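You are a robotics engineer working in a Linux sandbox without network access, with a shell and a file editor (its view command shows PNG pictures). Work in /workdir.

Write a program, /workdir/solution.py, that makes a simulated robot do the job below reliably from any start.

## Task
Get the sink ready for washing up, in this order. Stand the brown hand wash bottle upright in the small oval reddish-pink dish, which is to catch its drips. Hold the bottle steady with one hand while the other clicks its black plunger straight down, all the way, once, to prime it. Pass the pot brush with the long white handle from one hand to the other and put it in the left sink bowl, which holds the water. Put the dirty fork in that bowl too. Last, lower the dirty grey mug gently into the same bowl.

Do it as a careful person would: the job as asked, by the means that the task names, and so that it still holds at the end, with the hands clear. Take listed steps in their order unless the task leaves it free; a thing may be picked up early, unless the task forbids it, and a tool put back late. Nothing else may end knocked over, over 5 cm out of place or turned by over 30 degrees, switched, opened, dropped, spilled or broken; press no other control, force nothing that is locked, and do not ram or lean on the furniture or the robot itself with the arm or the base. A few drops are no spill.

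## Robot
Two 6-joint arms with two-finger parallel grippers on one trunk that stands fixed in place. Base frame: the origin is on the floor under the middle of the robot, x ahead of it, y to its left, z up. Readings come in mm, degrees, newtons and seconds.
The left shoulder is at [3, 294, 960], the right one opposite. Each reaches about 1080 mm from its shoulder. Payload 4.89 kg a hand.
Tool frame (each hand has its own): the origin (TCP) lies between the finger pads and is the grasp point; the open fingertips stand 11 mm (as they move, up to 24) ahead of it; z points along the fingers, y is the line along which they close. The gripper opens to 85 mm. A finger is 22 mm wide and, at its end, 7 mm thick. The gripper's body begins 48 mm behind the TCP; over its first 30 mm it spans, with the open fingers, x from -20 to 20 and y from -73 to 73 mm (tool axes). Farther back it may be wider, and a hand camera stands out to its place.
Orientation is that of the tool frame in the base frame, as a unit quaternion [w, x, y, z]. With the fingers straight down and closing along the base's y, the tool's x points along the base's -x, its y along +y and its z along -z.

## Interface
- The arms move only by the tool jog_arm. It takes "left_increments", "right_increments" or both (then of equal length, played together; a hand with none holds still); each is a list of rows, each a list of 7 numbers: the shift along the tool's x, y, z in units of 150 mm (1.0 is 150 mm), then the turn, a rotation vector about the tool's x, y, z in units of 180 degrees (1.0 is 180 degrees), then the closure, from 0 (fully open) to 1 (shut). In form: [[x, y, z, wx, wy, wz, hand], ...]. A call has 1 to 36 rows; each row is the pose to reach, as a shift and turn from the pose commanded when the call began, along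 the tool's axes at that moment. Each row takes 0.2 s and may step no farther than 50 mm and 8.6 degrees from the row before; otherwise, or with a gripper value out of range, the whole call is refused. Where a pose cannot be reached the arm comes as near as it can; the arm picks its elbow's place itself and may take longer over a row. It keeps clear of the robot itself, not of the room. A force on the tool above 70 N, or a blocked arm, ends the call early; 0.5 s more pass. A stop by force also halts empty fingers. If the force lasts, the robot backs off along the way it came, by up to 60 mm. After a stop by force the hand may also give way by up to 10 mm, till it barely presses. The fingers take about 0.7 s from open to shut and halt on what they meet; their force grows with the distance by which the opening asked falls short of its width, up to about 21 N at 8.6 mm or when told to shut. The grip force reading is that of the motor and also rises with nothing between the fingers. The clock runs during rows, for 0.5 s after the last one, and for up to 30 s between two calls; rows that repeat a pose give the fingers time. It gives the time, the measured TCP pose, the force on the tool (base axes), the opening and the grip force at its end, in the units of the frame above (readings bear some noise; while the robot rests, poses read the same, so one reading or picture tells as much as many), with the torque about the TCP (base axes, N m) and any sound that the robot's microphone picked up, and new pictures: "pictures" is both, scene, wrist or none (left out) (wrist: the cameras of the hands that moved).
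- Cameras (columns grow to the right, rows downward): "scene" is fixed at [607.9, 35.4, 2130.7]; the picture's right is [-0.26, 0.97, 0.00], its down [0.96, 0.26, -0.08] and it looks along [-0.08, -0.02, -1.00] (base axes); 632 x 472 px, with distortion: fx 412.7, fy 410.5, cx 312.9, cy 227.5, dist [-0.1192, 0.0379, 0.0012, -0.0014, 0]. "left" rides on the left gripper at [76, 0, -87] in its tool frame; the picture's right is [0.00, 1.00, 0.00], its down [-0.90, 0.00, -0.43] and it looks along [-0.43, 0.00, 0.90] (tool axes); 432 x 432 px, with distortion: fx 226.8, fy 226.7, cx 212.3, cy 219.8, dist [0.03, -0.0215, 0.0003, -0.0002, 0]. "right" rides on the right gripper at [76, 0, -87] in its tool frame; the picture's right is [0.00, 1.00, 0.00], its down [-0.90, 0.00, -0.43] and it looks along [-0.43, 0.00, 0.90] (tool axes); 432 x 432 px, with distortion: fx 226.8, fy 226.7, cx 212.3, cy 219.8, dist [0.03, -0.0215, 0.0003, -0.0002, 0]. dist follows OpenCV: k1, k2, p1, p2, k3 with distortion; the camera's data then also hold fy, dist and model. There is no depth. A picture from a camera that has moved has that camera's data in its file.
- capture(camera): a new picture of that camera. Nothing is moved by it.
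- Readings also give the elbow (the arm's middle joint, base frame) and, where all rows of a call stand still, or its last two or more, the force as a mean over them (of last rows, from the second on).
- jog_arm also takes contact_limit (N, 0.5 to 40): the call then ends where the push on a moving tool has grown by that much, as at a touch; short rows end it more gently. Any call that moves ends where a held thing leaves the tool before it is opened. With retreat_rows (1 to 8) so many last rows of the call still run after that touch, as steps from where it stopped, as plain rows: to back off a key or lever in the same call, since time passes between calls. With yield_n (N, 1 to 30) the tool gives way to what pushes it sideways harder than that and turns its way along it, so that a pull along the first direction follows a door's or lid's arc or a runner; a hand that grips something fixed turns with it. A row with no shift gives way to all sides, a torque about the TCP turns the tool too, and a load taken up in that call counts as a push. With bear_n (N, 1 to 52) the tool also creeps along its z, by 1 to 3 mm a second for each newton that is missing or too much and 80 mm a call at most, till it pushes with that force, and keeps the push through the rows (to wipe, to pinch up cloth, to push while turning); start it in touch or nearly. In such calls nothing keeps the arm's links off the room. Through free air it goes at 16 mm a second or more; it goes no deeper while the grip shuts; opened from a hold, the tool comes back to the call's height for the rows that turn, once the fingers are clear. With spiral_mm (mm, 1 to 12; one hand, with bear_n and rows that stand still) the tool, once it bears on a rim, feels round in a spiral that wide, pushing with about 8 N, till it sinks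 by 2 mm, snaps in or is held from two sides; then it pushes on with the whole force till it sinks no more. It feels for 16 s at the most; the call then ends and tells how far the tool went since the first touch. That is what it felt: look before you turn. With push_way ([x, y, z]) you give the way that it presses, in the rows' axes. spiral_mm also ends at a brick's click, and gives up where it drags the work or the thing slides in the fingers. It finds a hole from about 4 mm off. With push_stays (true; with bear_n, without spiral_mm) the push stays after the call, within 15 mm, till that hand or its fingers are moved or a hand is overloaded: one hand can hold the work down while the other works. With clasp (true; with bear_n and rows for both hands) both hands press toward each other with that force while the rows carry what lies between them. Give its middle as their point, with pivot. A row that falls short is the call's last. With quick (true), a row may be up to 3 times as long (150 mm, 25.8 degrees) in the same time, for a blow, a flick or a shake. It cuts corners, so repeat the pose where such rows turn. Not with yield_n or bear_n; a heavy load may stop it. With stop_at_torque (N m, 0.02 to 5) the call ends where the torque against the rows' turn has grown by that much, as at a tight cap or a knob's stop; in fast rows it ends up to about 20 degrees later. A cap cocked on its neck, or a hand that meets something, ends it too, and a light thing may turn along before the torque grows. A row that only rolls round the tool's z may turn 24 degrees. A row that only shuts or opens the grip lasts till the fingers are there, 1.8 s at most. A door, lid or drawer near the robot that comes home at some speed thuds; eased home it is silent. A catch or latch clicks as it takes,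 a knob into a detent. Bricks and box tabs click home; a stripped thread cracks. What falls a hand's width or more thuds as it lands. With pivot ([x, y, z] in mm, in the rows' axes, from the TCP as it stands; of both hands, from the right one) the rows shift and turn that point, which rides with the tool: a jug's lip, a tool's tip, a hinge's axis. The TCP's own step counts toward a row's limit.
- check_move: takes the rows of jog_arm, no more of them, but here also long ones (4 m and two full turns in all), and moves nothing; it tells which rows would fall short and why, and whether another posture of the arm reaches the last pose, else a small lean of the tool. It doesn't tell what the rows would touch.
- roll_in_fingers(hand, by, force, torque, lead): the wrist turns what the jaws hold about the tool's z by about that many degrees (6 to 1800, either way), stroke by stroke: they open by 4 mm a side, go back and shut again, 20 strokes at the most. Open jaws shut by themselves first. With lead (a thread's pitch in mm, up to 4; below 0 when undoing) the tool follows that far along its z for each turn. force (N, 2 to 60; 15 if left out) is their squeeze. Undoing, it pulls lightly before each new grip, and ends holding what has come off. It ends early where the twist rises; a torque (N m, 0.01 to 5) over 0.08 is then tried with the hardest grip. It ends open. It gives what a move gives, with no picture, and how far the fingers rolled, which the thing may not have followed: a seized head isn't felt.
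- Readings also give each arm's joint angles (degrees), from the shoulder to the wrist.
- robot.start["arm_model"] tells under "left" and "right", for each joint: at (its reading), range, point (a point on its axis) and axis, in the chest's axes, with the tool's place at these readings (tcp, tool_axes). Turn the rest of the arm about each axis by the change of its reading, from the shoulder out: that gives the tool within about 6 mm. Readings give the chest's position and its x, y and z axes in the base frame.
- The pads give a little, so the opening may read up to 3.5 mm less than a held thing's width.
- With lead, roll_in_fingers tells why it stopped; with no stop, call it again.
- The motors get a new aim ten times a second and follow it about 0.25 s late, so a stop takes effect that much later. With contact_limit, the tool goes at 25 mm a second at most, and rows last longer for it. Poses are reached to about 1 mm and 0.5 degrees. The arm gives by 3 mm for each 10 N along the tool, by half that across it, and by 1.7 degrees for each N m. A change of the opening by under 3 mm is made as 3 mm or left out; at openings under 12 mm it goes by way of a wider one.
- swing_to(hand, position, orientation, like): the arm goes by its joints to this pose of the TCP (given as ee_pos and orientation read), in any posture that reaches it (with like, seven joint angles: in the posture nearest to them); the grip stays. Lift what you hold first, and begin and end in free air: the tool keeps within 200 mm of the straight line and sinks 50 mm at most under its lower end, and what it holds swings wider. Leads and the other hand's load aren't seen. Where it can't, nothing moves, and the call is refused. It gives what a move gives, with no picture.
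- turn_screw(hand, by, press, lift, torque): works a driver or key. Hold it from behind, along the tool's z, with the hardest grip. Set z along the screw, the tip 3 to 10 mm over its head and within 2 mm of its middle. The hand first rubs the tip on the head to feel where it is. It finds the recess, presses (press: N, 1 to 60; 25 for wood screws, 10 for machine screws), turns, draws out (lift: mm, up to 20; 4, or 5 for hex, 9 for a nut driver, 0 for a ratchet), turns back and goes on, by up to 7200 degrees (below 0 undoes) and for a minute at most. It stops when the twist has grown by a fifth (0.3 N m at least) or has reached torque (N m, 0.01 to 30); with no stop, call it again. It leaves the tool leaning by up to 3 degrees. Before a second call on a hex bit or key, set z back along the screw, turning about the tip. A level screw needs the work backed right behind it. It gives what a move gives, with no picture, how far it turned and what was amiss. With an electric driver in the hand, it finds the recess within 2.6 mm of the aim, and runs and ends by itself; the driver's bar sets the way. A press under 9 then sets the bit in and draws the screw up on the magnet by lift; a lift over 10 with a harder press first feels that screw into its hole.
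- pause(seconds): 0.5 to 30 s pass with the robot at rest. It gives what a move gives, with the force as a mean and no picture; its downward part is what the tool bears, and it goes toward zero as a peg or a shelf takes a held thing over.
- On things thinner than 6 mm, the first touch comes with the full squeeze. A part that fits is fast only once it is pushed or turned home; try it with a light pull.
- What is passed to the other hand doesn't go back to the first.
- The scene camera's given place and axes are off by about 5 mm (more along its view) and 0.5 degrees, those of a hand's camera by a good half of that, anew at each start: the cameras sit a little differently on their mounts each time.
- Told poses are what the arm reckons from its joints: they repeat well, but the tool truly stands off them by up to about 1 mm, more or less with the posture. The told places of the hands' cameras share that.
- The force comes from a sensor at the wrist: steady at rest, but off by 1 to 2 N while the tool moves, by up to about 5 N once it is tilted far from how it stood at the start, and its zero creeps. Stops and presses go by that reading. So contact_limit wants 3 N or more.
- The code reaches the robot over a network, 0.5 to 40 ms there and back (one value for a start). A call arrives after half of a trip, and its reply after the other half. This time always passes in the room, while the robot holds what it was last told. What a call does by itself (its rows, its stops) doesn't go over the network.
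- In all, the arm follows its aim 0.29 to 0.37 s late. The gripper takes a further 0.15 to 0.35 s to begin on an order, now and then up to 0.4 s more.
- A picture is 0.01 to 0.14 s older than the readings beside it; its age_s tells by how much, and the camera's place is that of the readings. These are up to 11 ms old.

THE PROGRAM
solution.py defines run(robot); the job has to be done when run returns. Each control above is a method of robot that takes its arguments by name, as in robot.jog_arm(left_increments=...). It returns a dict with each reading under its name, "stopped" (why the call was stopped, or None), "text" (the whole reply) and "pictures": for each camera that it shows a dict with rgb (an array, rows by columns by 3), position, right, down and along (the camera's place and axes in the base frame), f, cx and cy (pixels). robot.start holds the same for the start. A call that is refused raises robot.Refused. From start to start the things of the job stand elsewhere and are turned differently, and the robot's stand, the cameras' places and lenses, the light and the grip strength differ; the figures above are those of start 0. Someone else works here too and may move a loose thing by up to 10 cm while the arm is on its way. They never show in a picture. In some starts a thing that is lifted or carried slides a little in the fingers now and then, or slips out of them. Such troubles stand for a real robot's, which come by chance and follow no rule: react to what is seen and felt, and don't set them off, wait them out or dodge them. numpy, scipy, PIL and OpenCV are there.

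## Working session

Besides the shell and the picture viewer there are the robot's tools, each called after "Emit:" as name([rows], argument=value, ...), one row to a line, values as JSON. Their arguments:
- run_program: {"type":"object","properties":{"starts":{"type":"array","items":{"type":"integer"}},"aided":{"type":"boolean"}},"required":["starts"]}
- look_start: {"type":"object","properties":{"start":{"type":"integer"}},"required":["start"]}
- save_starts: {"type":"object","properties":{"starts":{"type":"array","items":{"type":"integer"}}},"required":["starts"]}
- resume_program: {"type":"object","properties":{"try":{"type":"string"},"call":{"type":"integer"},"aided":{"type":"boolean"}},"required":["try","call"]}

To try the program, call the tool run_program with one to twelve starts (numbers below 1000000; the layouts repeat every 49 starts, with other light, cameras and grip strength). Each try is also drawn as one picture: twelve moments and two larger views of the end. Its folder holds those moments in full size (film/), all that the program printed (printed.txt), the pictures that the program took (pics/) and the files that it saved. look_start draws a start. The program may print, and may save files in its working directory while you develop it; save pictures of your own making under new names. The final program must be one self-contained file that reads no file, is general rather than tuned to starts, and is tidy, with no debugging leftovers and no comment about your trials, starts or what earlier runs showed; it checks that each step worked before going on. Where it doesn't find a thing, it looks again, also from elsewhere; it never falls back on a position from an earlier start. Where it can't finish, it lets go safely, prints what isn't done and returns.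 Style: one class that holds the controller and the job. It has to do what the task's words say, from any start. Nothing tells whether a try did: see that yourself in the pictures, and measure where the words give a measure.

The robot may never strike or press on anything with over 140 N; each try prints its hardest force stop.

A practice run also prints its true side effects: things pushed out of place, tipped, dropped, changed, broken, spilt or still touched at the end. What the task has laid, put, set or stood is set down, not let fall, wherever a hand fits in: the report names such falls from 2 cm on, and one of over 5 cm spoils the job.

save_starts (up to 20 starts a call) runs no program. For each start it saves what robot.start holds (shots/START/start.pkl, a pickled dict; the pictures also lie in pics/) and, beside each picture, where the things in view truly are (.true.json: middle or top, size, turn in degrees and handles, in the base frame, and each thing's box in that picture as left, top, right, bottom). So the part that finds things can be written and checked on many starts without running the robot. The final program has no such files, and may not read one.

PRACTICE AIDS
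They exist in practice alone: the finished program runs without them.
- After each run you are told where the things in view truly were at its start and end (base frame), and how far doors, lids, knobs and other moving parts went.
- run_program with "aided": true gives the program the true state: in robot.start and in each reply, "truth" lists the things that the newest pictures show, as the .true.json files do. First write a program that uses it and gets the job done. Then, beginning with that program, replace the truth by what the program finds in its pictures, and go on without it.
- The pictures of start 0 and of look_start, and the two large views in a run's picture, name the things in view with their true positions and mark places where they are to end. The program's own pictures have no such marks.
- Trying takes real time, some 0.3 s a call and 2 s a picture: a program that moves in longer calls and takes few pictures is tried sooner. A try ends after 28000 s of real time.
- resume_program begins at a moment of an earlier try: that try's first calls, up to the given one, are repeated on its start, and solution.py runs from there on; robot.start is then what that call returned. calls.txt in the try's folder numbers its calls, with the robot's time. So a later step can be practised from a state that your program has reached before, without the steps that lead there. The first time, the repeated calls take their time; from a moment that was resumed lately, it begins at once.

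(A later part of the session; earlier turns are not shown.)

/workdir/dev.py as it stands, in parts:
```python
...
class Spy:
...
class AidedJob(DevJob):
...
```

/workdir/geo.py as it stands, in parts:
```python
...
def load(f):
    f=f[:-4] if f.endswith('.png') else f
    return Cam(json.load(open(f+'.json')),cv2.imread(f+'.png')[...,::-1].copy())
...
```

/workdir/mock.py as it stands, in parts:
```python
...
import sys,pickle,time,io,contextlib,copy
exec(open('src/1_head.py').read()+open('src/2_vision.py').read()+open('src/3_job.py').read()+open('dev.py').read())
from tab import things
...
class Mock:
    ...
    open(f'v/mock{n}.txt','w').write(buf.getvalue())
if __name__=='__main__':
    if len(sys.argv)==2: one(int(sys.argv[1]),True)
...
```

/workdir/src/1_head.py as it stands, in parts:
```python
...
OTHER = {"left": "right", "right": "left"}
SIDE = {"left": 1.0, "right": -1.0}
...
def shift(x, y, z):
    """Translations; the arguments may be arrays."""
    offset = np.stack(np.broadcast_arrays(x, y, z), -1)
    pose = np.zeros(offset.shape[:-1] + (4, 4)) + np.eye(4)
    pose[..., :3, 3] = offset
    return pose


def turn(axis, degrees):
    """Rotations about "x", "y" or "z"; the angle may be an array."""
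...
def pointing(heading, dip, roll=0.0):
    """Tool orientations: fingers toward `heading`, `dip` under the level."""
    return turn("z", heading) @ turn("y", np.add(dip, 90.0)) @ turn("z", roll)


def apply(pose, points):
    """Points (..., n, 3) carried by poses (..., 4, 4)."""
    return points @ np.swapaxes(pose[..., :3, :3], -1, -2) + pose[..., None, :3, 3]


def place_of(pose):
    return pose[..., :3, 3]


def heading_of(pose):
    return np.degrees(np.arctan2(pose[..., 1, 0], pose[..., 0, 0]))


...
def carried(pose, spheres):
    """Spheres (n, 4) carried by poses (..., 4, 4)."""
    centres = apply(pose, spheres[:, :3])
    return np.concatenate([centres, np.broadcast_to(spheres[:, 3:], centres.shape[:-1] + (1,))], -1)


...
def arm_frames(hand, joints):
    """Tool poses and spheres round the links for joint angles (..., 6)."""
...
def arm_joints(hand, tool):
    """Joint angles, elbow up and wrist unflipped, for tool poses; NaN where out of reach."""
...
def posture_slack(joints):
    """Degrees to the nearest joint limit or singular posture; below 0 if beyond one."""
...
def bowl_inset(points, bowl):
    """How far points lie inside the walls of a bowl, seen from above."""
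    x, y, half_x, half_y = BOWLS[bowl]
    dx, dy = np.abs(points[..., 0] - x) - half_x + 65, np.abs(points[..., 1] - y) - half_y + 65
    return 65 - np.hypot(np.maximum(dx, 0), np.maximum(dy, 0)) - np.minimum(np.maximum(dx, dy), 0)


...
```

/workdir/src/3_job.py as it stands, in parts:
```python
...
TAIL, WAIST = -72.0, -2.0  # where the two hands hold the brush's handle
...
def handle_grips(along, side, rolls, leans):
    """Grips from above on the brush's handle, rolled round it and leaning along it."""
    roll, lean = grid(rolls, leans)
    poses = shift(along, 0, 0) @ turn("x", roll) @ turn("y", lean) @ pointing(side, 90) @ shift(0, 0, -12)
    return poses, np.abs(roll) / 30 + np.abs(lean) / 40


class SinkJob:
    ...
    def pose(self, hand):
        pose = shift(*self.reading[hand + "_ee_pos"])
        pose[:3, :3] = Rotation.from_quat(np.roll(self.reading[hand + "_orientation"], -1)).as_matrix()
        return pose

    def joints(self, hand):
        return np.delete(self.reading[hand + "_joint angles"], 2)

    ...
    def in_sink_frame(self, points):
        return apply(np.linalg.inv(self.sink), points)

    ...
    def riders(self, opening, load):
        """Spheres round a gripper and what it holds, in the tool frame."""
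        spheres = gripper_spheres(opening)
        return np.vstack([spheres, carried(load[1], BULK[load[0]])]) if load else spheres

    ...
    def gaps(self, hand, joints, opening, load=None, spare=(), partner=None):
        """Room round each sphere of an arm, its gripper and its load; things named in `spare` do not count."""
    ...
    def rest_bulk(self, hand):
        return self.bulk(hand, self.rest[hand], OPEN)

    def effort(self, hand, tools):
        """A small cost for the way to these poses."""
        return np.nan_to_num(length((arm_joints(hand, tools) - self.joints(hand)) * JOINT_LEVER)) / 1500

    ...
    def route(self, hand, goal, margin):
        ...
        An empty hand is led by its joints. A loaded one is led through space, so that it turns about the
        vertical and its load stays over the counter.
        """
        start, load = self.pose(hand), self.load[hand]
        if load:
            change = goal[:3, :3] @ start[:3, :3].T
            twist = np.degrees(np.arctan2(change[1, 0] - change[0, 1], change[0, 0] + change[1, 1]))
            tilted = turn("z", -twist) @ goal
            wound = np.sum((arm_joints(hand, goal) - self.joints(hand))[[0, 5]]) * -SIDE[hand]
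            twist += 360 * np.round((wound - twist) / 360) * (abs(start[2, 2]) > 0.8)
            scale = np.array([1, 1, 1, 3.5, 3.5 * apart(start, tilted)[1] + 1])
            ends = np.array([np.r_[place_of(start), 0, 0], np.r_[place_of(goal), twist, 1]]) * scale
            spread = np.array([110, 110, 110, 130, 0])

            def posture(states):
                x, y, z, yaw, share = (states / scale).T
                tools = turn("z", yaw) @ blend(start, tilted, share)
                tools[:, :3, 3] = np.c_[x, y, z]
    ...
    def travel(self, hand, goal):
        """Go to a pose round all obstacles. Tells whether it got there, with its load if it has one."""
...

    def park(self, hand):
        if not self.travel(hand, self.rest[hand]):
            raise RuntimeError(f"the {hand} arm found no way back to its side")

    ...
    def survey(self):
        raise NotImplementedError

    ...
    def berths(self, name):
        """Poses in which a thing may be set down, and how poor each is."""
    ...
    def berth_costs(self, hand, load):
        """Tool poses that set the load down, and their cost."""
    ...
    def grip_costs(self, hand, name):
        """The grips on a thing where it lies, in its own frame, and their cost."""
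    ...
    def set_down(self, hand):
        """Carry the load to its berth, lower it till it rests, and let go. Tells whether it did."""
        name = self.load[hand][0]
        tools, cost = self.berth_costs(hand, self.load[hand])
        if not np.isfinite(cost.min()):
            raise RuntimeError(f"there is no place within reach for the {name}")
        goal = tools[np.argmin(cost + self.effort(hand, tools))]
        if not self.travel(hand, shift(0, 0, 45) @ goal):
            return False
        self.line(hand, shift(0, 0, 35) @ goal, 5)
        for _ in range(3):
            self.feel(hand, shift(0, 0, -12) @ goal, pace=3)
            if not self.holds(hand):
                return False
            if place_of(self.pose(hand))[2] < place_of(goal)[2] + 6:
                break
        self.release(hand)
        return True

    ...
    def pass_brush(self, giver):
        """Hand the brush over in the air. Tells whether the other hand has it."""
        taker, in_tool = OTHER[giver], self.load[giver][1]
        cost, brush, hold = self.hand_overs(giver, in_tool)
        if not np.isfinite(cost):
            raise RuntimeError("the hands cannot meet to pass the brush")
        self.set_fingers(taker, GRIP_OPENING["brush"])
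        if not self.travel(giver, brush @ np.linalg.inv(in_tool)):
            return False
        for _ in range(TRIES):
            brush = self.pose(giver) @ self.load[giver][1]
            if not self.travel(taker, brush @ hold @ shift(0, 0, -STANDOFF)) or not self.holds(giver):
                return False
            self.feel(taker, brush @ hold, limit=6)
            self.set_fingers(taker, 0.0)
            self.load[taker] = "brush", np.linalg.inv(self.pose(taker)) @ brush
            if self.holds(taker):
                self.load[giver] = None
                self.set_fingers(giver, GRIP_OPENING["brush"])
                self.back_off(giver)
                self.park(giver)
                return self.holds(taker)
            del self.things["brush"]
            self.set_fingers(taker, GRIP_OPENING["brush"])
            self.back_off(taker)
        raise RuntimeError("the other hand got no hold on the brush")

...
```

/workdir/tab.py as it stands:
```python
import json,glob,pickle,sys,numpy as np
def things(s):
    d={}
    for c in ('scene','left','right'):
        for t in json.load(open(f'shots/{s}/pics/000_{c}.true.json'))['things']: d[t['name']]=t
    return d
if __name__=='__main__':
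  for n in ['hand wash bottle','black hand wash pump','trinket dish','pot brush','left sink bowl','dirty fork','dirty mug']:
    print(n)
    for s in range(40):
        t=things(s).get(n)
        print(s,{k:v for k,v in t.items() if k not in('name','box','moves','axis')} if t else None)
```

```bash
cd /workdir && python3 - <<'E'
s=open('src/3_job.py').read()
s=s.replace("""            wound = np.sum((arm_joints(hand, goal) - self.joints(hand))[[0, 5]]) * -SIDE[hand]
""","""            wound = (arm_joints(hand, goal) - self.joints(hand)) @ [-1, 0, 0, 0, 0, 1] * SIDE[hand]
""")
s=s.replace("""        goal = tools[np.argmin(cost + self.effort(hand, tools))]
        if not self.travel(hand, shift(0, 0, 45) @ goal):
            return False
""","""        goal = tools[np.argmin(cost + self.effort(hand, tools))]
        if not self.carry(hand, shift(0, 0, 45) @ goal):
            return False
""")
s=s.replace("if not self.travel(giver, brush @ np.linalg.inv(in_tool)):","if not self.carry(giver, brush @ np.linalg.inv(in_tool)):")
s=s.replace("""    def park(self, hand):""",'''    def carry(self, hand, goal):
        """Take the load to a pose. Tells whether it is still in the hand."""
        if not self.travel(hand, goal) and self.load[hand]:
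            raise RuntimeError(f"there is no clear way for the {self.load[hand][0]}")
        return self.load[hand] is not None

    def park(self, hand):''')
open('src/3_job.py','w').write(s)
E
timeout 500 python3 mock.py 0 14 2>&1 | cut -c1-250
cat > t7.py <<'E'
import mock; from mock import *
m=Mock(8); j=AidedJob(Spy(m)); m.job=j; j.survey(); j.things['bottle']=j.things['dish']@shift(0,0,4)
holds,c=j.grip_costs('right','brush'); print(c)
holds, awkward = handle_grips(WAIST, 180, (-40, -20, 0, 20, 40), (5, 15, 25))
del j.things['brush']
print(np.array([j.berth_costs('left', ("brush", np.linalg.inv(hold)))[1].min() for hold in holds]))
p,c=j.berths('brush'); print(np.c_[j.in_sink_frame(place_of(p)),heading_of(p),c])
E
python3 t7.py
```

```text
0 sim 213s calls 111 cpu 8 bR bR bR fR mL []
1 sim 232s calls 113 cpu 11 bL bR bR fR mL ['route left margin 30 FAILED 2.8s']
2 sim 226s calls 113 cpu 8 bR bR bR fR mL []
3 sim 228s calls 113 cpu 7 bR bR bR fR mL []
4 sim 221s calls 113 cpu 7 bR bR bR fR mL []
5 sim 221s calls 112 cpu 8 bR bR bR fR mL []
6 sim 223s calls 112 cpu 8 bR bR bR fR mL []
7 sim 230s calls 113 cpu 7 bR bR bR fR mL []
8 sim 81s calls 43 cpu 2 bR bR ['Stopped: no hand can get at the brush.', 'Not done: pass the brush into the left bowl; put the fork into the left bowl; lower the mug into the left bowl']
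10 sim 94s calls 44 cpu 5 bR bL ['route right margin 30 FAILED 2.4s', 'Stopped: no hand can get at the brush.', 'Not done: pass the brush into the left bowl; put the fork into the left bowl; lower the mug into the left bowl']
9 sim 229s calls 112 cpu 9 bR bR bR fR mL []
12 sim 82s calls 43 cpu 2 bR bR ['Stopped: no hand can get at the brush.', 'Not done: pass the brush into the left bowl; put the fork into the left bowl; lower the mug into the left bowl']
11 sim 234s calls 113 cpu 8 bR bR bR fR mL []
13 sim 222s calls 111 cpu 11 bR bR bR fR mL ['route right margin 30 FAILED 2.2s']
[inf inf inf inf inf 8.9 inf inf inf inf inf inf inf inf inf]
[inf inf inf inf inf inf inf inf inf inf inf inf inf inf inf]
[[   0.   -82.5  764.     0.     0.5]
 [   0.   -82.5  764.   180.     0.5]
 [ -82.5    0.   764.   -90.     1.1]
 [   0.   -55.   764.     0.     1.2]
 [ -82.5    0.   764.    90.     1.2]
 [   0.   -55.   764.   180.     1.2]
 [ -82.5  -27.5  764.   -90.     1.2]
 [ -82.5   27.5  764.    90.     1.2]
 [ -55.   -27.5  764.   -60.     1.5]
 [  82.5    0.   764.    90.     1.5]
 [  82.5    0.   764.   -90.     1.6]
 [  82.5  -27.5  764.   -90.     1.6]
 [  82.5   27.5  764.    90.     1.7]
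 [ -82.5   27.5  764.   -90.     1.8]
 [   0.   -55.   764.   -30.     2.2]
 [ -27.5  -55.   764.   -30.     2.2]
 [  82.5   27.5  764.   -90.     2.2]
 [  55.   -27.5  764.  -120.     2.5]
 [  27.5  -55.   764.  -150.     2.5]
 [ -27.5  -82.5  764.   150.     2.7]
 [  27.5  -82.5  764.    30.     2.8]
 [   0.   -55.   764.   150.     2.9]
 [ -82.5  -27.5  764.    90.     2.9]
 [   0.  -110.   764.   180.     3. ]
 [   0.  -110.   764.     0.     3. ]
 [ -27.5  -55.   764.   150.     3.1]
 [   0.   110.   764.     0.     3.2]
 [   0.   110.   764.   180.     3.2]
 [  27.5  -55.   764.    30.     3.3]
 [   0.   -82.5  764.   150.     3.3]
 [   0.   -55.   764.  -150.     3.4]
 [ -55.     0.   764.   -60.     3.7]
 [ -55.   -27.5  764.   120.     3.8]
 [ -55.     0.   764.    90.     3.9]
 [ -55.     0.   764.   -90.     4.1]
 [   0.    82.5  764.     0.     4.1]
 [   0.   -82.5  764.    30.     4.3]
 [ -27.5 -110.   764.   180.     4.3]
 [  27.5 -110.   764.     0.     4.3]
 [ -27.5   82.5  764.  -150.     4.3]
 [   0.    82.5  764.   180.     4.3]
 [ -27.5  -82.5  764.   180.     4.3]
 [  27.5  -82.5  764.     0.     4.3]
 [ -27.5  110.   764.   180.     4.5]
 [  27.5  110.   764.     0.     4.5]
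 [  82.5  -27.5  764.    90.     4.8]
 [  55.   -27.5  764.    60.     4.9]
 [ -55.   -27.5  764.   -90.     4.9]
 [ -27.5  -55.   764.   180.     5. ]
 [  27.5  -55.   764.     0.     5. ]
 [ -55.    27.5  764.    90.     5. ]
 [  27.5   82.5  764.   -30.     5.5]
 [ -55.    27.5  764.   -90.     5.5]
 [ -27.5  -27.5  764.   -30.     6. ]
 [ -55.     0.   764.   120.     6. ]
 [ -55.   -55.   764.   120.     7. ]
 [  27.5 -110.   764.   180.     7. ]
 [ -27.5 -110.   764.     0.     7. ]
 [ -27.5  -27.5  764.   150.     7. ]
 [   0.   -55.   764.    30.     7.1]
 [  27.5  -82.5  764.   180.     7.1]
 [ -27.5  -82.5  764.     0.     7.2]
 [  27.5  110.   764.   180.     7.3]
 [ -55.    27.5  764.    60.     7.4]
 [ -27.5  110.   764.     0.     7.6]
 [  55.     0.   764.  -120.     7.6]
 [  27.5  -55.   764.   180.     7.7]
 [ -27.5   82.5  764.   180.     7.9]
 [  55.   -55.   764.    60.     7.9]
 [  27.5   82.5  764.     0.     8.1]
 [ -55.    55.   764.  -120.     8.1]
 [ -27.5  -55.   764.     0.     8.3]
 [  27.5  -82.5  764.   150.     8.4]
 [ -27.5  -27.5  764.   120.     8.5]
 [ -27.5  -27.5  764.   -60.     8.8]
 [  27.5  -55.   764.   -30.     8.9]
 [  27.5  -27.5  764.  -150.     9.1]
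 [   0.    82.5  764.  -150.     9.2]
 [ -55.   -55.   764.   -60.     9.4]
 [  27.5  -27.5  764.    30.     9.6]
 [  55.   -55.   764.  -120.     9.7]
 [ -55.    27.5  764.  -120.    10. ]
 [  55.     0.   764.    90.    10.2]
 [  55.     0.   764.    60.    10.2]
 [  55.    55.   764.   -60.    10.3]
 [  27.5   82.5  764.   180.    10.6]
 [ -27.5  -82.5  764.   -30.    10.8]
 [  27.5  -82.5  764.  -150.    10.8]
 [   0.   -82.5  764.   -30.    10.9]
 [ -55.    55.   764.    60.    10.9]]
```

```bash
cd /workdir && cat > t7.py <<'E'
import mock; from mock import *
import sys
def why(j,hand,T,op,load=None,spare=(),partner=None):
    q=arm_joints(hand,T); sl=posture_slack(q)
    if sl<1: return f'slack {sl:.0f} q{q}'
    g=j.gaps(hand,q,op,load,spare,j.rest_bulk(OTHER[hand]) if partner is None else partner)
    tool,links=arm_frames(hand,q); body=np.concatenate([links[3:],carried(tool,j.riders(op,load))])
    o=np.argsort(g); o=[i for i in o if i<62][:3]
    return f'slack {sl:.0f} q{q} '+' '.join(f'[{i+3}: {g[i]:.0f} K{j.in_sink_frame(body[i:i+1,:3])[0].round()}]' for i in o)
if __name__=='__main__':
  m=Mock(int(sys.argv[1])); j=AidedJob(Spy(m)); m.job=j; j.survey(); j.things['bottle']=j.things['dish']@shift(0,0,4)
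  holds,c=j.grip_costs('right','brush')
  for h,cc in zip(holds,c): print(round(cc,1),why(j,'right',j.things['brush']@h,40,None,('brush',)),'\n      ',why(j,'right',j.things['brush']@h@shift(0,0,-85),40,None,('brush',)))
  del j.things['brush']
  holds, awkward = handle_grips(WAIST, 180, (0,), (25,))
  tools,c=j.berth_costs('left', ("brush", np.linalg.inv(holds[0])))
  p,c0=j.berths('brush')
  for T,P in zip(tools,p):
    w=why(j,'left',T,40,("brush", np.linalg.inv(holds[0])))
    if '[' in w[w.index(']'):]: print(j.in_sink_frame(place_of(P)[None])[0,:2],heading_of(P).round(),w)
E
python3 t7.py 8
```

```text
inf slack 38 q[-46.6  38.1 119.9 187.7  78.5 -60. ] [18: -60 K[-280. -409.  931.]] [17: -46 K[-311. -438.  931.]] [19: -41 K[-253. -376.  928.]] 
       slack 31 q[-48.7  24.2 127.  180.5  77.5 -61.9] [61: -36 K[-233. -482.  900.]] [62: -5 K[-216. -471.  922.]] [60: 7 K[-173. -451.  951.]]
inf slack 43 q[-41.2  36.5 114.6 174.2  92.  -55.7] [17: -28 K[-263. -429.  958.]] [16: -20 K[-292. -463.  958.]] [18: -15 K[-234. -397.  958.]] 
       slack 39 q[-40.8  23.9 118.8 165.9  92.1 -55.4] [61: -6 K[-199. -464.  930.]] [62: 28 K[-178. -453.  947.]] [17: 40 K[-286. -406. 1036.]]
inf slack 50 q[-36.8  37.2 108.1 160.6 103.  -50.6] [24: -5 K[ -79. -479.  750.]] [26: -5 K[ -66. -476.  750.]] [28: 1 K[ -79. -473.  758.]] 
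       slack 49 q[-34.8  26.7 109.4 151.  103.5 -48.6] [61: 31 K[-162. -449.  950.]] [41: 59 K[ -75. -497.  900.]] [45: 60 K[ -75. -496.  916.]]
inf slack 42 q[-48.8  36.2 116.4 173.7  73.  -59.8] [18: -34 K[-275. -439.  955.]] [19: -20 K[-247. -407.  953.]] [17: -16 K[-307. -467.  955.]] 
       slack 37 q[-51.6  23.2 121.2 164.6  72.  -62.6] [61: -29 K[-228. -506.  907.]] [62: 2 K[-210. -498.  929.]] [49: 15 K[-133. -541.  912.]]
inf slack 47 q[-43.7  35.3 110.5 160.8  85.6 -56.2] [24: -2 K[ -78. -477.  752.]] [26: 1 K[ -65. -474.  755.]] [61: 4 K[-173. -504.  856.]] 
       slack 45 q[-44.4  23.9 112.5 151.3  85.5 -56.8] [61: 3 K[-193. -493.  938.]] [49: 26 K[-101. -532.  925.]] [45: 27 K[ -98. -529.  910.]]
8.9 slack 54 q[-39.5  36.5 103.7 148.   96.2 -51.9] [24: -1 K[ -80. -477.  753.]] [26: -1 K[ -66. -474.  753.]] [28: 5 K[ -79. -472.  763.]] 
       slack 55 q[-38.6  27.3 102.9 138.   96.3 -51. ] [45: 34 K[ -69. -522.  914.]] [49: 35 K[ -69. -524.  930.]] [41: 36 K[ -70. -520.  898.]]
inf slack 46 q[-50.8  35.7 112.  159.8  67.9 -60.4] [61: -16 K[-188. -523.  832.]] [53: -11 K[ -98. -564.  842.]] [55: -9 K[ -87. -562.  847.]] 
       slack 44 q[-54.2  24.3 114.5 149.4  67.3 -64. ] [61: -27 K[-223. -531.  909.]] [49: -10 K[-128. -566.  905.]] [51: -7 K[-117. -563.  910.]]
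inf slack 53 q[-46.   35.5 105.5 147.4  79.8 -57.5] [53: -7 K[ -80. -560.  849.]] [55: -4 K[ -68. -558.  852.]] [49: -2 K[ -78. -555.  835.]] 
       slack 53 q[-47.5  25.9 105.2 137.2  79.7 -59. ] [49: -1 K[ -95. -559.  918.]] [51: 2 K[ -83. -556.  920.]] [45: 2 K[ -93. -553.  903.]]
inf slack 60 q[-41.9  37.3  98.2 135.6  90.  -53.9] [53: -3 K[ -62. -557.  853.]] [55: -0 K[ -50. -554.  853.]] [49: 1 K[ -63. -552.  838.]] 
       slack 63 q[-41.9  29.9  95.3 125.1  90.  -53.9] [49: 7 K[ -63. -552.  923.]] [45: 9 K[ -64. -547.  908.]] [51: 9 K[ -51. -549.  923.]]
inf slack 47 q[-52.5  36.6 106.9 146.   63.3 -61.7] [53: -24 K[ -95. -577.  830.]] [55: -22 K[ -84. -575.  835.]] [61: -20 K[-185. -535.  831.]] 
       slack 47 q[-56.3  27.2 106.9 134.7  63.2 -65.9] [49: -30 K[-123. -589.  894.]] [61: -29 K[-217. -555.  907.]] [45: -26 K[-118. -580.  881.]]
inf slack 58 q[-48.1  37.2  99.6 134.2  74.6 -59.4] [53: -21 K[ -77. -574.  838.]] [55: -19 K[ -65. -572.  840.]] [49: -14 K[ -75. -566.  824.]] 
       slack 59 q[-50.2  29.6  97.  123.4  74.7 -61.5] [45: -21 K[ -88. -576.  893.]] [47: -19 K[ -77. -574.  895.]] [49: -18 K[ -90. -584.  906.]]
inf slack 61 q[-44.2  39.5  91.9 123.1  84.5 -56.6] [53: -18 K[ -59. -571.  841.]] [55: -15 K[ -47. -568.  841.]] [49: -11 K[ -60. -563.  827.]] 
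       slack 66 q[-44.9  34.   86.7 112.3  84.6 -57.3] [45: -15 K[ -59. -571.  897.]] [49: -13 K[ -57. -578.  911.]] [51: -13 K[ -46. -575.  911.]]
inf slack 43 q[-54.1  38.6 101.  132.1  59.2 -63.7] [23: -41 K[-128. -565.  910.]] [53: -35 K[ -93. -587.  817.]] [55: -34 K[ -82. -586.  822.]] 
       slack 44 q[-58.1  31.5  98.7 120.3  59.8 -68.3] [49: -46 K[-118. -610.  878.]] [45: -45 K[-114. -599.  867.]] [47: -44 K[-103. -599.  872.]]
inf slack 54 q[-49.9  40.   93.  120.9  70.1 -61.9] [53: -33 K[ -74. -585.  824.]] [23: -32 K[ -91. -562.  922.]] [55: -31 K[ -63. -584.  826.]] 
       slack 55 q[-52.4  34.7  88.  109.7  70.6 -64.5] [45: -42 K[ -84. -597.  878.]] [47: -40 K[ -72. -595.  880.]] [49: -34 K[ -85. -607.  890.]]
inf slack 57 q[-46.1  42.8  84.9 110.5  79.6 -59.7] [53: -30 K[ -56. -583.  827.]] [55: -28 K[ -45. -580.  827.]] [23: -26 K[ -56. -555.  926.]] 
       slack 60 q[-47.4  39.5  77.1  99.2  80.  -60.9] [45: -37 K[ -54. -592.  882.]] [47: -35 K[ -43. -590.  882.]] [51: -29 K[ -41. -599.  895.]]
[  0.  -82.5] 180.0 slack 10 q[ 46.6  81.1  18.  116.9 107.9  43.8] [11: -15 K[-294.  301. 1014.]] [8: -8 K[-345.  355. 1026.]] [19: -0 K[-175.   -9.  962.]]
[-82.5   0. ] 90.0 slack 44 q[ 35.9  56.4  69.  140.7  70.  -51.4] [16: -77 K[-85. 267. 968.]] [15: -63 K[-137.  302. 1012.]] [17: -41 K[-111.  231.  968.]]
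[  0. -55.] 180.0 slack 24 q[ 45.4  74.2  32.4 124.8 107.5  42.5] [11: -25 K[-295.  318. 1054.]] [12: -3 K[-255.  277. 1037.]] [19: -1 K[-176.   17.  961.]]
[-82.5  27.5] 90.0 slack 46 q[ 34.2  54.   73.8 142.5  69.5 -53.2] [16: -105 K[-90. 295. 969.]] [17: -68 K[-115.  258.  969.]] [15: -58 K[-142.  326. 1016.]]
[82.5  0. ] 90.0 slack 17 q[ 29.7  77.   25.4 115.4  68.5 -57.8] [15: -99 K[ -5. 301. 988.]] [14: -93 K[ -55.  330. 1001.]] [13: -80 K[-106.  359. 1014.]]
[82.5 27.5] 90.0 slack 27 q[ 28.2  72.5  34.7 119.5  68.1 -59.4] [16: -104 K[ 58. 294. 973.]] [15: -99 K[ -9. 326. 995.]] [14: -81 K[ -59.  353. 1013.]]
[-27.5 -82.5] 150.0 slack 30 q[ 44.8  69.9  43.1 137.3  96.2  13.5] [11: -18 K[-301.  330. 1077.]] [12: -16 K[-262.  291. 1054.]] [19: -16 K[-187.   38.  951.]]
[  0. -55.] 150.0 slack 31 q[ 42.2  69.   45.  138.5  95.1  11.1] [12: -33 K[-247.  311. 1057.]] [11: -30 K[-288.  347. 1082.]] [14: -29 K[-166.  237. 1008.]]
[-82.5 -27.5] 90.0 slack 41 q[ 37.5  59.   63.8 138.6  70.4 -49.8] [15: -67 K[-133.  277. 1009.]] [16: -50 K[-80. 240. 967.]] [12: -46 K[-253.  369. 1106.]]
[-27.5 -55. ] 150.0 slack 34 q[ 43.5  66.2  51.  141.5  95.6  12.2] [12: -27 K[-263.  310. 1070.]] [11: -19 K[-302.  347. 1097.]] [19: -16 K[-189.   64.  950.]]
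[  0. 110.] 180.0 slack 45 q[ 36.6  55.3  73.  148.8 104.6  33.9] [16: -80 K[-103.  270.  959.]] [15: -47 K[-153.  304. 1007.]] [17: -44 K[-130.  234.  959.]]
[  0.  -82.5] 150.0 slack 27 q[ 43.5  73.2  36.2 133.8  95.7  12.3] [11: -38 K[-287.  331. 1058.]] [12: -17 K[-246.  292. 1038.]] [14: -10 K[-163.  214.  998.]]
[-55.  -27.5] 120.0 slack 40 q[ 39.4  59.8  64.2 147.6  81.5 -18.8] [12: -56 K[-262.  355. 1098.]] [15: -53 K[-147.  261.  997.]] [16: -32 K[-96. 222. 954.]]
[-55.   0.] 90.0 slack 41 q[ 34.7  58.7  64.  137.6  69.7 -52.6] [15: -84 K[-115.  302. 1010.]] [16: -77 K[-60. 267. 969.]] [14: -43 K[-157.  330. 1043.]]
[ -27.5 -110. ] 180.0 slack 1 q[ 49.   85.1   9.4 111.5 108.6  46.2] [19: -6 K[-199.  -33.  963.]] [24: 1 K[-29. -86. 755.]] [25: 1 K[ -29. -134.  755.]]
[-27.5  82.5] -150.0 slack 41 q[ 41.8  59.3  60.9 128.5 113.7  70.1] [12: -43 K[-273.  338. 1109.]] [15: -32 K[-157.  235. 1019.]] [13: -14 K[-235.  304. 1079.]]
[ 0.  82.5] 180.0 slack 42 q[ 38.2  57.5  68.1 145.7 105.2  35.5] [16: -53 K[-99. 243. 960.]] [15: -50 K[-150.  279. 1005.]] [12: -42 K[-265.  370. 1110.]]
[-27.5 -82.5] 180.0 slack 21 q[ 47.9  75.8  28.9 122.1 108.3  45.1] [19: -6 K[-201.   -7.  963.]] [11: -5 K[-308.  301. 1045.]] [24: 1 K[-29. -58. 755.]]
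[-27.5 110. ] 180.0 slack 47 q[ 37.9  53.2  77.4 150.8 105.   35.2] [16: -80 K[-127.  270.  960.]] [13: -49 K[-247.  360. 1088.]] [17: -44 K[-155.  235.  960.]]
[-27.5 -55. ] 180.0 slack 29 q[ 46.7  70.7  39.8 128.2 107.9  43.8] [19: -7 K[-202.   18.  962.]] [11: -7 K[-310.  317. 1075.]] [12: -0 K[-271.  277. 1054.]]
[-55.   27.5] 90.0 slack 44 q[ 33.   56.3  69.  139.5  69.2 -54.4] [16: -105 K[-65. 295. 970.]] [15: -80 K[-120.  326. 1014.]] [17: -67 K[-90. 257. 970.]]
[-55.   0.] 120.0 slack 43 q[ 37.8  57.3  69.6 150.2  80.8 -20.3] [16: -60 K[-100.  250.  955.]] [15: -49 K[-151.  286. 1001.]] [12: -39 K[-265.  374. 1109.]]
[-55. -55.] 120.0 slack 37 q[ 40.9  62.6  58.3 144.7  82.1 -17.4] [12: -45 K[-260.  337. 1086.]] [15: -33 K[-143.  235.  993.]] [16: -19 K[-92. 194. 954.]]
[-27.5 -27.5] 150.0 slack 37 q[ 42.1  63.   57.7 145.2  95.1  11. ] [12: -36 K[-265.  328. 1084.]] [15: -23 K[-150.  225.  992.]] [16: -20 K[-99. 183. 953.]]
[ 27.5 110. ] 180.0 slack 42 q[ 35.4  57.5  68.3 146.6 104.2  32.8] [16: -80 K[-79. 270. 959.]] [15: -69 K[-131.  304. 1004.]] [17: -43 K[-105.  233.  959.]]
[-55.   27.5] 60.0 slack 40 q[ 31.8  60.5  56.3 117.7  65.  -88. ] [16: -92 K[-19. 282. 993.]] [15: -67 K[ -79.  316. 1027.]] [17: -54 K[-42. 244. 993.]]
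[-27.5 110. ] 0.0 slack 17 q[  29.6   73.1   24.5   75.5   78.  -152.8] [16: -74 K[  61.  269. 1032.]] [15: -52 K[  -6.  304. 1042.]] [14: -44 K[ -58.  333. 1050.]]
[ 27.5 -55. ] 180.0 slack 14 q[ 44.1  79.   22.5 120.  107.1  41.3] [11: -36 K[-281.  318. 1026.]] [8: -18 K[-333.  370. 1041.]] [13: -2 K[-196.  237. 1002.]]
[-27.5  82.5] 180.0 slack 45 q[ 39.5  55.4  72.6 147.8 105.6  36.8] [16: -53 K[-123.  243.  960.]] [13: -45 K[-244.  339. 1082.]] [12: -33 K[-281.  369. 1119.]]
[-55.  55.] -120.0 slack 33 q[ 44.6  66.8  41.2 101.3 114.1 106. ] [11: -23 K[-304.  336. 1104.]] [12: -7 K[-263.  296. 1085.]] [14: -2 K[-182.  215. 1048.]]
[ 27.5 -82.5] 150.0 slack 19 q[ 42.3  77.5  27.3 129.2  95.2  11.2] [11: -51 K[-272.  332. 1033.]] [8: -21 K[-326.  381. 1052.]] [13: -14 K[-186.  254. 1003.]]
[-27.5 -27.5] 120.0 slack 38 q[ 38.2  62.2  59.2 144.8  81.  -19.9] [15: -59 K[-125.  261.  995.]] [12: -49 K[-246.  356. 1088.]] [14: -34 K[-166.  293. 1026.]]
[ 0.  82.5] -150.0 slack 38 q[ 40.5  61.8  55.8 126.5 113.5  68.7] [12: -48 K[-257.  339. 1098.]] [15: -33 K[-136.  235. 1015.]] [14: -24 K[-176.  269. 1042.]]
[-55.   27.5] -120.0 slack 23 q[ 45.9  71.8  30.9  95.4 114.  107.4] [11: -12 K[-301.  318. 1076.]] [25: 1 K[-35.  14. 755.]] [24: 1 K[-77.  38. 755.]]
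[55.  0.] 90.0 slack 28 q[ 30.6  71.6  36.7 121.6  68.7 -56.9] [15: -99 K[-27. 301. 995.]] [14: -80 K[ -76.  330. 1014.]] [16: -77 K[ 37. 267. 971.]]
[27.5 82.5] 180.0 slack 40 q[ 37.   59.9  63.2 143.5 104.7  34.3] [15: -72 K[-128.  279. 1001.]] [16: -53 K[-74. 243. 959.]] [12: -44 K[-248.  370. 1099.]]
[-55.  55.] 60.0 slack 42 q[ 30.2  57.9  61.5 119.4  65.  -89.8] [16: -112 K[-23. 309. 994.]] [17: -80 K[-46. 270. 994.]] [15: -62 K[ -83.  340. 1032.]]
```

```bash
cd /workdir && cat > t8.py <<'E'
from t7 import *
rng=np.random.default_rng(0)
for n in (8,12,36,38,17,27,18,10):
  m=Mock(n); j=AidedJob(Spy(m)); m.job=j; j.survey(); j.things['bottle']=j.things['dish']@shift(0,0,4); del j.things['brush']
  print('layout',n,place_of(j.sink),j.in_sink_frame(place_of(j.things['dish'])[None]))
  for s,pitch in ((-2,0),(-80,0),(-80,15),(-80,28)):
    N=60000
    x,y,yaw=rng.uniform(-115,115,N),rng.uniform(-130,130,N),rng.uniform(0,360,N); roll=rng.uniform(-40,40,N); lean=rng.uniform(-40,40,N)
    B=j.sink@shift(x,y,764.)@turn('z',yaw)@shift(90,0,0)@turn('y',pitch)@shift(-90,0,0)
    ins=bowl_inset(j.in_sink_frame(apply(B,np.array([[-105.,0,0],[105,0,0]]))),'left').min(1)>30
    T=B@shift(s,0,0)@turn('y',-pitch)@turn('x',roll)@turn('y',lean)@pointing(180 if s>-40 else 0,90)@shift(0,0,-12)
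    q=arm_joints('left',T); ok=np.flatnonzero((posture_slack(q)>2)&ins)[:8000]
    if not len(ok): print('  none'); continue
    g=np.concatenate([j.gaps('left',q[c],30,None,(),j.rest_bulk('right')) for c in np.array_split(ok,16)]); g=np.delete(g,range(21,37),1).min(1)
    print('  s',s,'pitch',pitch,'n>0',(g>0).sum(),'n>10',(g>10).sum())
    for i in np.argsort(-g)[:2]:
        k=ok[i]; print('     gap %.0f x %.0f y %.0f yaw %.0f roll %.0f lean %.0f'%(g[i],x[k],y[k],yaw[k],roll[k],lean[k]),q[k])
E
time python3 t8.py
```

```text
layout 8 [ 688. -245.    0.] [[-256.  353.  910.]]
  s -2 pitch 0 n>0 103 n>10 21
     gap 15 x -93 y -18 yaw 79 roll -12 lean -26 [ 50.8  77.6  19.4  88.3 116.9 -45. ]
     gap 15 x -90 y -59 yaw 55 roll -8 lean -16 [ 49.8  72.8  29.7 105.5 107.3 -74.2]
  s -80 pitch 0 n>0 38 n>10 4
     gap 16 x -56 y 44 yaw 75 roll -14 lean -26 [ 51.   80.2  15.6  90.9 119.  130.4]
     gap 14 x -98 y -61 yaw 250 roll 12 lean 31 [ 49.6  71.7  33.7  98.8 122.4 -54.6]
  s -80 pitch 15 n>0 111 n>10 28
     gap 21 x -45 y -63 yaw 293 roll 30 lean 15 [ 50.2  72.4  25.6  89.8 122.5  -9.8]
     gap 18 x -49 y -23 yaw 271 roll 35 lean 37 [ 50.3  73.3  28.6  86.6 137.4 -19.9]
  s -80 pitch 28 n>0 261 n>10 76
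     gap 29 x -41 y 48 yaw 67 roll -22 lean -40 [ 52.9  73.1  24.1  91.3 134.4 130.3]
     gap 26 x -7 y 8 yaw 51 roll -12 lean -36 [ 51.6  76.4  16.3  95.3 127.3 105.4]
layout 12 [ 588. -245.    0.] [[-269.  305.  910.]]
  s -2 pitch 0 n>0 0 n>10 0
     gap -0 x -107 y 55 yaw 74 roll 10 lean -10 [ 46.3  54.   62.6 103.   93.3 -60.4]
     gap -3 x -114 y 27 yaw 253 roll -15 lean 2 [ 45.   55.9  59.  100.9  84.9 117.4]
  s -80 pitch 0 n>0 0 n>10 0
     gap -1 x -61 y 36 yaw 318 roll 10 lean 18 [46.7 53.1 64.3 98.1 98.3  7.9]
     gap -1 x -55 y -5 yaw 329 roll 2 lean 18 [46.1 57.1 56.1 95.2 87.4 15.3]
  s -80 pitch 15 n>0 200 n>10 61
     gap 21 x -1 y 80 yaw 4 roll 16 lean 5 [44.4 53.6 56.4 94.  96.7 50.2]
     gap 21 x -66 y -26 yaw 326 roll -9 lean 19 [44.4 55.4 53.4 91.1 78.4  7.5]
  s -80 pitch 28 n>0 676 n>10 328
     gap 39 x -65 y 41 yaw 325 roll 6 lean 15 [45.2 47.4 62.4 94.2 92.8 11.8]
     gap 38 x -98 y -37 yaw 289 roll -18 lean 9 [ 43.7  52.8  52.8  89.2  78.9 -30.4]
layout 36 [ 638. -295.    0.] [[-243.  300.  910.]]
  s -2 pitch 0 n>0 0 n>10 0
     gap -18 x -73 y -8 yaw 139 roll -38 lean 4 [ 56.5  80.3  18.2  92.  128.   15.9]
     gap -18 x -98 y 10 yaw 65 roll -17 lean -30 [ 56.4  69.   40.8 106.6 124.  -52.6]
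  s -80 pitch 0 n>0 0 n>10 0
     gap -16 x -22 y -9 yaw 39 roll -14 lean -30 [ 57.3  74.   33.2 117.1 121.   97.7]
     gap -17 x 20 y -39 yaw 347 roll 31 lean -25 [ 56.4  81.2  17.6  97.1 129.   37.5]
  s -80 pitch 15 n>0 0 n>10 0
     gap -3 x -3 y 117 yaw 22 roll 14 lean 5 [41.9 63.1 37.7 85.7 91.3 64.7]
     gap -3 x -92 y 37 yaw 279 roll -16 lean 18 [ 41.8  64.   35.7  75.8  90.  -42.2]
  s -80 pitch 28 n>0 97 n>10 1
     gap 11 x -18 y 121 yaw 344 roll 11 lean 14 [40.2 56.3 45.6 84.4 93.9 26.5]
     gap 10 x -84 y 52 yaw 287 roll -15 lean 13 [ 40.1  57.3  43.5  81.8  85.  -35.6]
layout 38 [ 688. -145.    0.] [[-286.  322.  910.]]
  s -2 pitch 0 n>0 34 n>10 1
     gap 13 x -81 y -42 yaw 54 roll -9 lean -24 [ 46.3  58.2  62.1 124.7 115.1 -78.6]
     gap 9 x -88 y 9 yaw 281 roll 25 lean 22 [ 46.   58.2  61.7 112.7 122.5 154.3]
  s -80 pitch 0 n>0 16 n>10 1
     gap 12 x -49 y 55 yaw 66 roll -9 lean -28 [ 46.   59.3  59.1 115.5 118.9 115.2]
     gap 9 x -78 y 47 yaw 77 roll -10 lean -26 [ 46.9  60.8  54.2 108.1 116.6 127.3]
  s -80 pitch 15 n>0 273 n>10 25
     gap 20 x -4 y 26 yaw 46 roll -5 lean -36 [ 47.2  58.9  57.1 118.2 126.7  94.2]
     gap 19 x -96 y -61 yaw 244 roll 11 lean 38 [ 46.6  58.3  57.3 109.6 129.1 -63.5]
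  s -80 pitch 28 n>0 1193 n>10 505
     gap 30 x -71 y -49 yaw 260 roll 32 lean 33 [ 47.6  54.3  63.9 118.8 134.7 -42.6]
     gap 30 x -41 y 34 yaw 62 roll -18 lean -30 [ 46.8  52.   65.3 124.1 123.7 111.2]
layout 17 [ 688. -145.    0.] [[-292.  178.  910.]]
  s -2 pitch 0 n>0 727 n>10 293
     gap 27 x -97 y 34 yaw 128 roll -5 lean -22 [ 38.   61.4  47.9  88.4  99.7 -11. ]
     gap 25 x -75 y -48 yaw 229 roll -6 lean -1 [ 38.2  61.6  48.4 103.6  89.   87.6]
  s -80 pitch 0 n>0 546 n>10 194
     gap 24 x -48 y -58 yaw 314 roll 2 lean 17 [38.5 60.5 49.5 93.5 93.8 -6.3]
     gap 24 x -44 y 71 yaw 42 roll 18 lean -2 [37.8 59.5 51.5 93.3 95.1 80.4]
  s -80 pitch 15 n>0 1346 n>10 719
     gap 41 x -56 y 59 yaw 55 roll 16 lean -0 [36.8 58.1 47.4 89.3 89.5 91.9]
     gap 38 x -44 y 31 yaw 27 roll 18 lean 12 [36.6 60.6 42.4 81.8 87.  65.2]
  s -80 pitch 28 n>0 2116 n>10 1408
     gap 60 x -66 y -12 yaw 313 roll -5 lean 18 [ 35.   53.4  51.   85.3  89.  -12.8]
     gap 58 x -109 y -6 yaw 263 roll -16 lean 12 [ 34.7  52.3  53.   85.7  92.8 -63.3]
layout 27 [ 688. -145.    0.] [[-244.  350.  910.]]
  s -2 pitch 0 n>0 1051 n>10 584
     gap 40 x -72 y -18 yaw 59 roll -2 lean -17 [ 42.3  57.8  59.1 115.8 107.1 -78.6]
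     gap 38 x -87 y -62 yaw 60 roll -2 lean -10 [ 43.1  59.8  54.2 113.7  99.8 -76.3]
  s -80 pitch 0 n>0 643 n>10 275
     gap 35 x -89 y -53 yaw 268 roll 1 lean 32 [ 42.6  64.7  43.9  86.9 114.5 -44.7]
     gap 35 x -37 y 46 yaw 55 roll 4 lean -15 [ 42.   58.6  56.1 109.4 104.5  96.8]
  s -80 pitch 15 n>0 1144 n>10 630
     gap 50 x -90 y -32 yaw 238 roll 0 lean 35 [ 43.4  57.2  57.1 106.7 124.1 -76.3]
     gap 49 x 33 y 27 yaw 40 roll 1 lean -32 [ 44.2  60.4  52.3 115.4 122.   82.8]
  s -80 pitch 28 n>0 2020 n>10 1284
     gap 60 x 26 y -77 yaw 311 roll 36 lean 1 [ 45.3  62.1  44.9 108.7 126.5  -4.2]
     gap 58 x -46 y -27 yaw 262 roll 24 lean 34 [ 44.4  55.7  57.7 108.6 130.8 -44. ]
layout 18 [ 688. -145.    0.] [[-264.  372.  910.]]
  s -2 pitch 0 n>0 1072 n>10 592
     gap 39 x -80 y -49 yaw 71 roll -4 lean -13 [ 43.2  59.9  54.3 113.1 103.3 -65.7]
     gap 38 x -70 y -38 yaw 238 roll 4 lean 10 [ 41.   57.3  60.2 120.  100.8  99. ]
  s -80 pitch 0 n>0 667 n>10 312
     gap 36 x -111 y 54 yaw 103 roll -3 lean -14 [ 41.3  60.4  50.8 101.3 100.1 145.7]
     gap 35 x 11 y 2 yaw 37 roll 8 lean -20 [ 43.9  65.3  44.1 105.1 111.2  80.3]
  s -80 pitch 15 n>0 1307 n>10 772
     gap 56 x -102 y -51 yaw 232 roll -2 lean 33 [ 44.5  58.   55.2 107.4 122.7 -82.6]
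     gap 49 x 9 y 55 yaw 52 roll 6 lean -38 [ 45.1  65.2  41.3  95.2 126.7  98.9]
  s -80 pitch 28 n>0 2162 n>10 1457
     gap 68 x -76 y -66 yaw 228 roll 6 lean 31 [ 44.6  56.1  55.5 116.  121.2 -86.8]
     gap 64 x -72 y -53 yaw 230 roll 10 lean 35 [ 44.9  55.   60.2 121.5 126.1 -83.7]
layout 10 [ 738. -595.    0.] [[-219.  400.  910.]]
  none
  s -80 pitch 0 n>0 0 n>10 0
     gap -76 x -27 y 129 yaw 349 roll -31 lean -27 [ 48.1  81.8  27.1 148.6  85.3  46.8]
     gap -83 x -77 y 62 yaw 330 roll -30 lean -27 [ 48.8  88.6  11.8 137.3  74.2  31.7]
  s -80 pitch 15 n>0 0 n>10 0
     gap -60 x -3 y 119 yaw 344 roll -23 lean -39 [ 49.4  86.5  13.  143.3  95.3  39.2]
     gap -63 x -56 y 119 yaw 7 roll -39 lean -11 [ 48.9  83.4  16.5 138.4  79.   63.3]
  s -80 pitch 28 n>0 0 n>10 0
     gap -46 x -89 y 78 yaw 299 roll 20 lean -35 [ 53.1  82.3  13.4 133.7 101.4 -18.3]
     gap -48 x -79 y 113 yaw 356 roll -31 lean -19 [ 50.3  79.9  16.  130.8  84.3  53.4]
real	0m30.340s
user	0m26.531s
sys	0m3.608s
```

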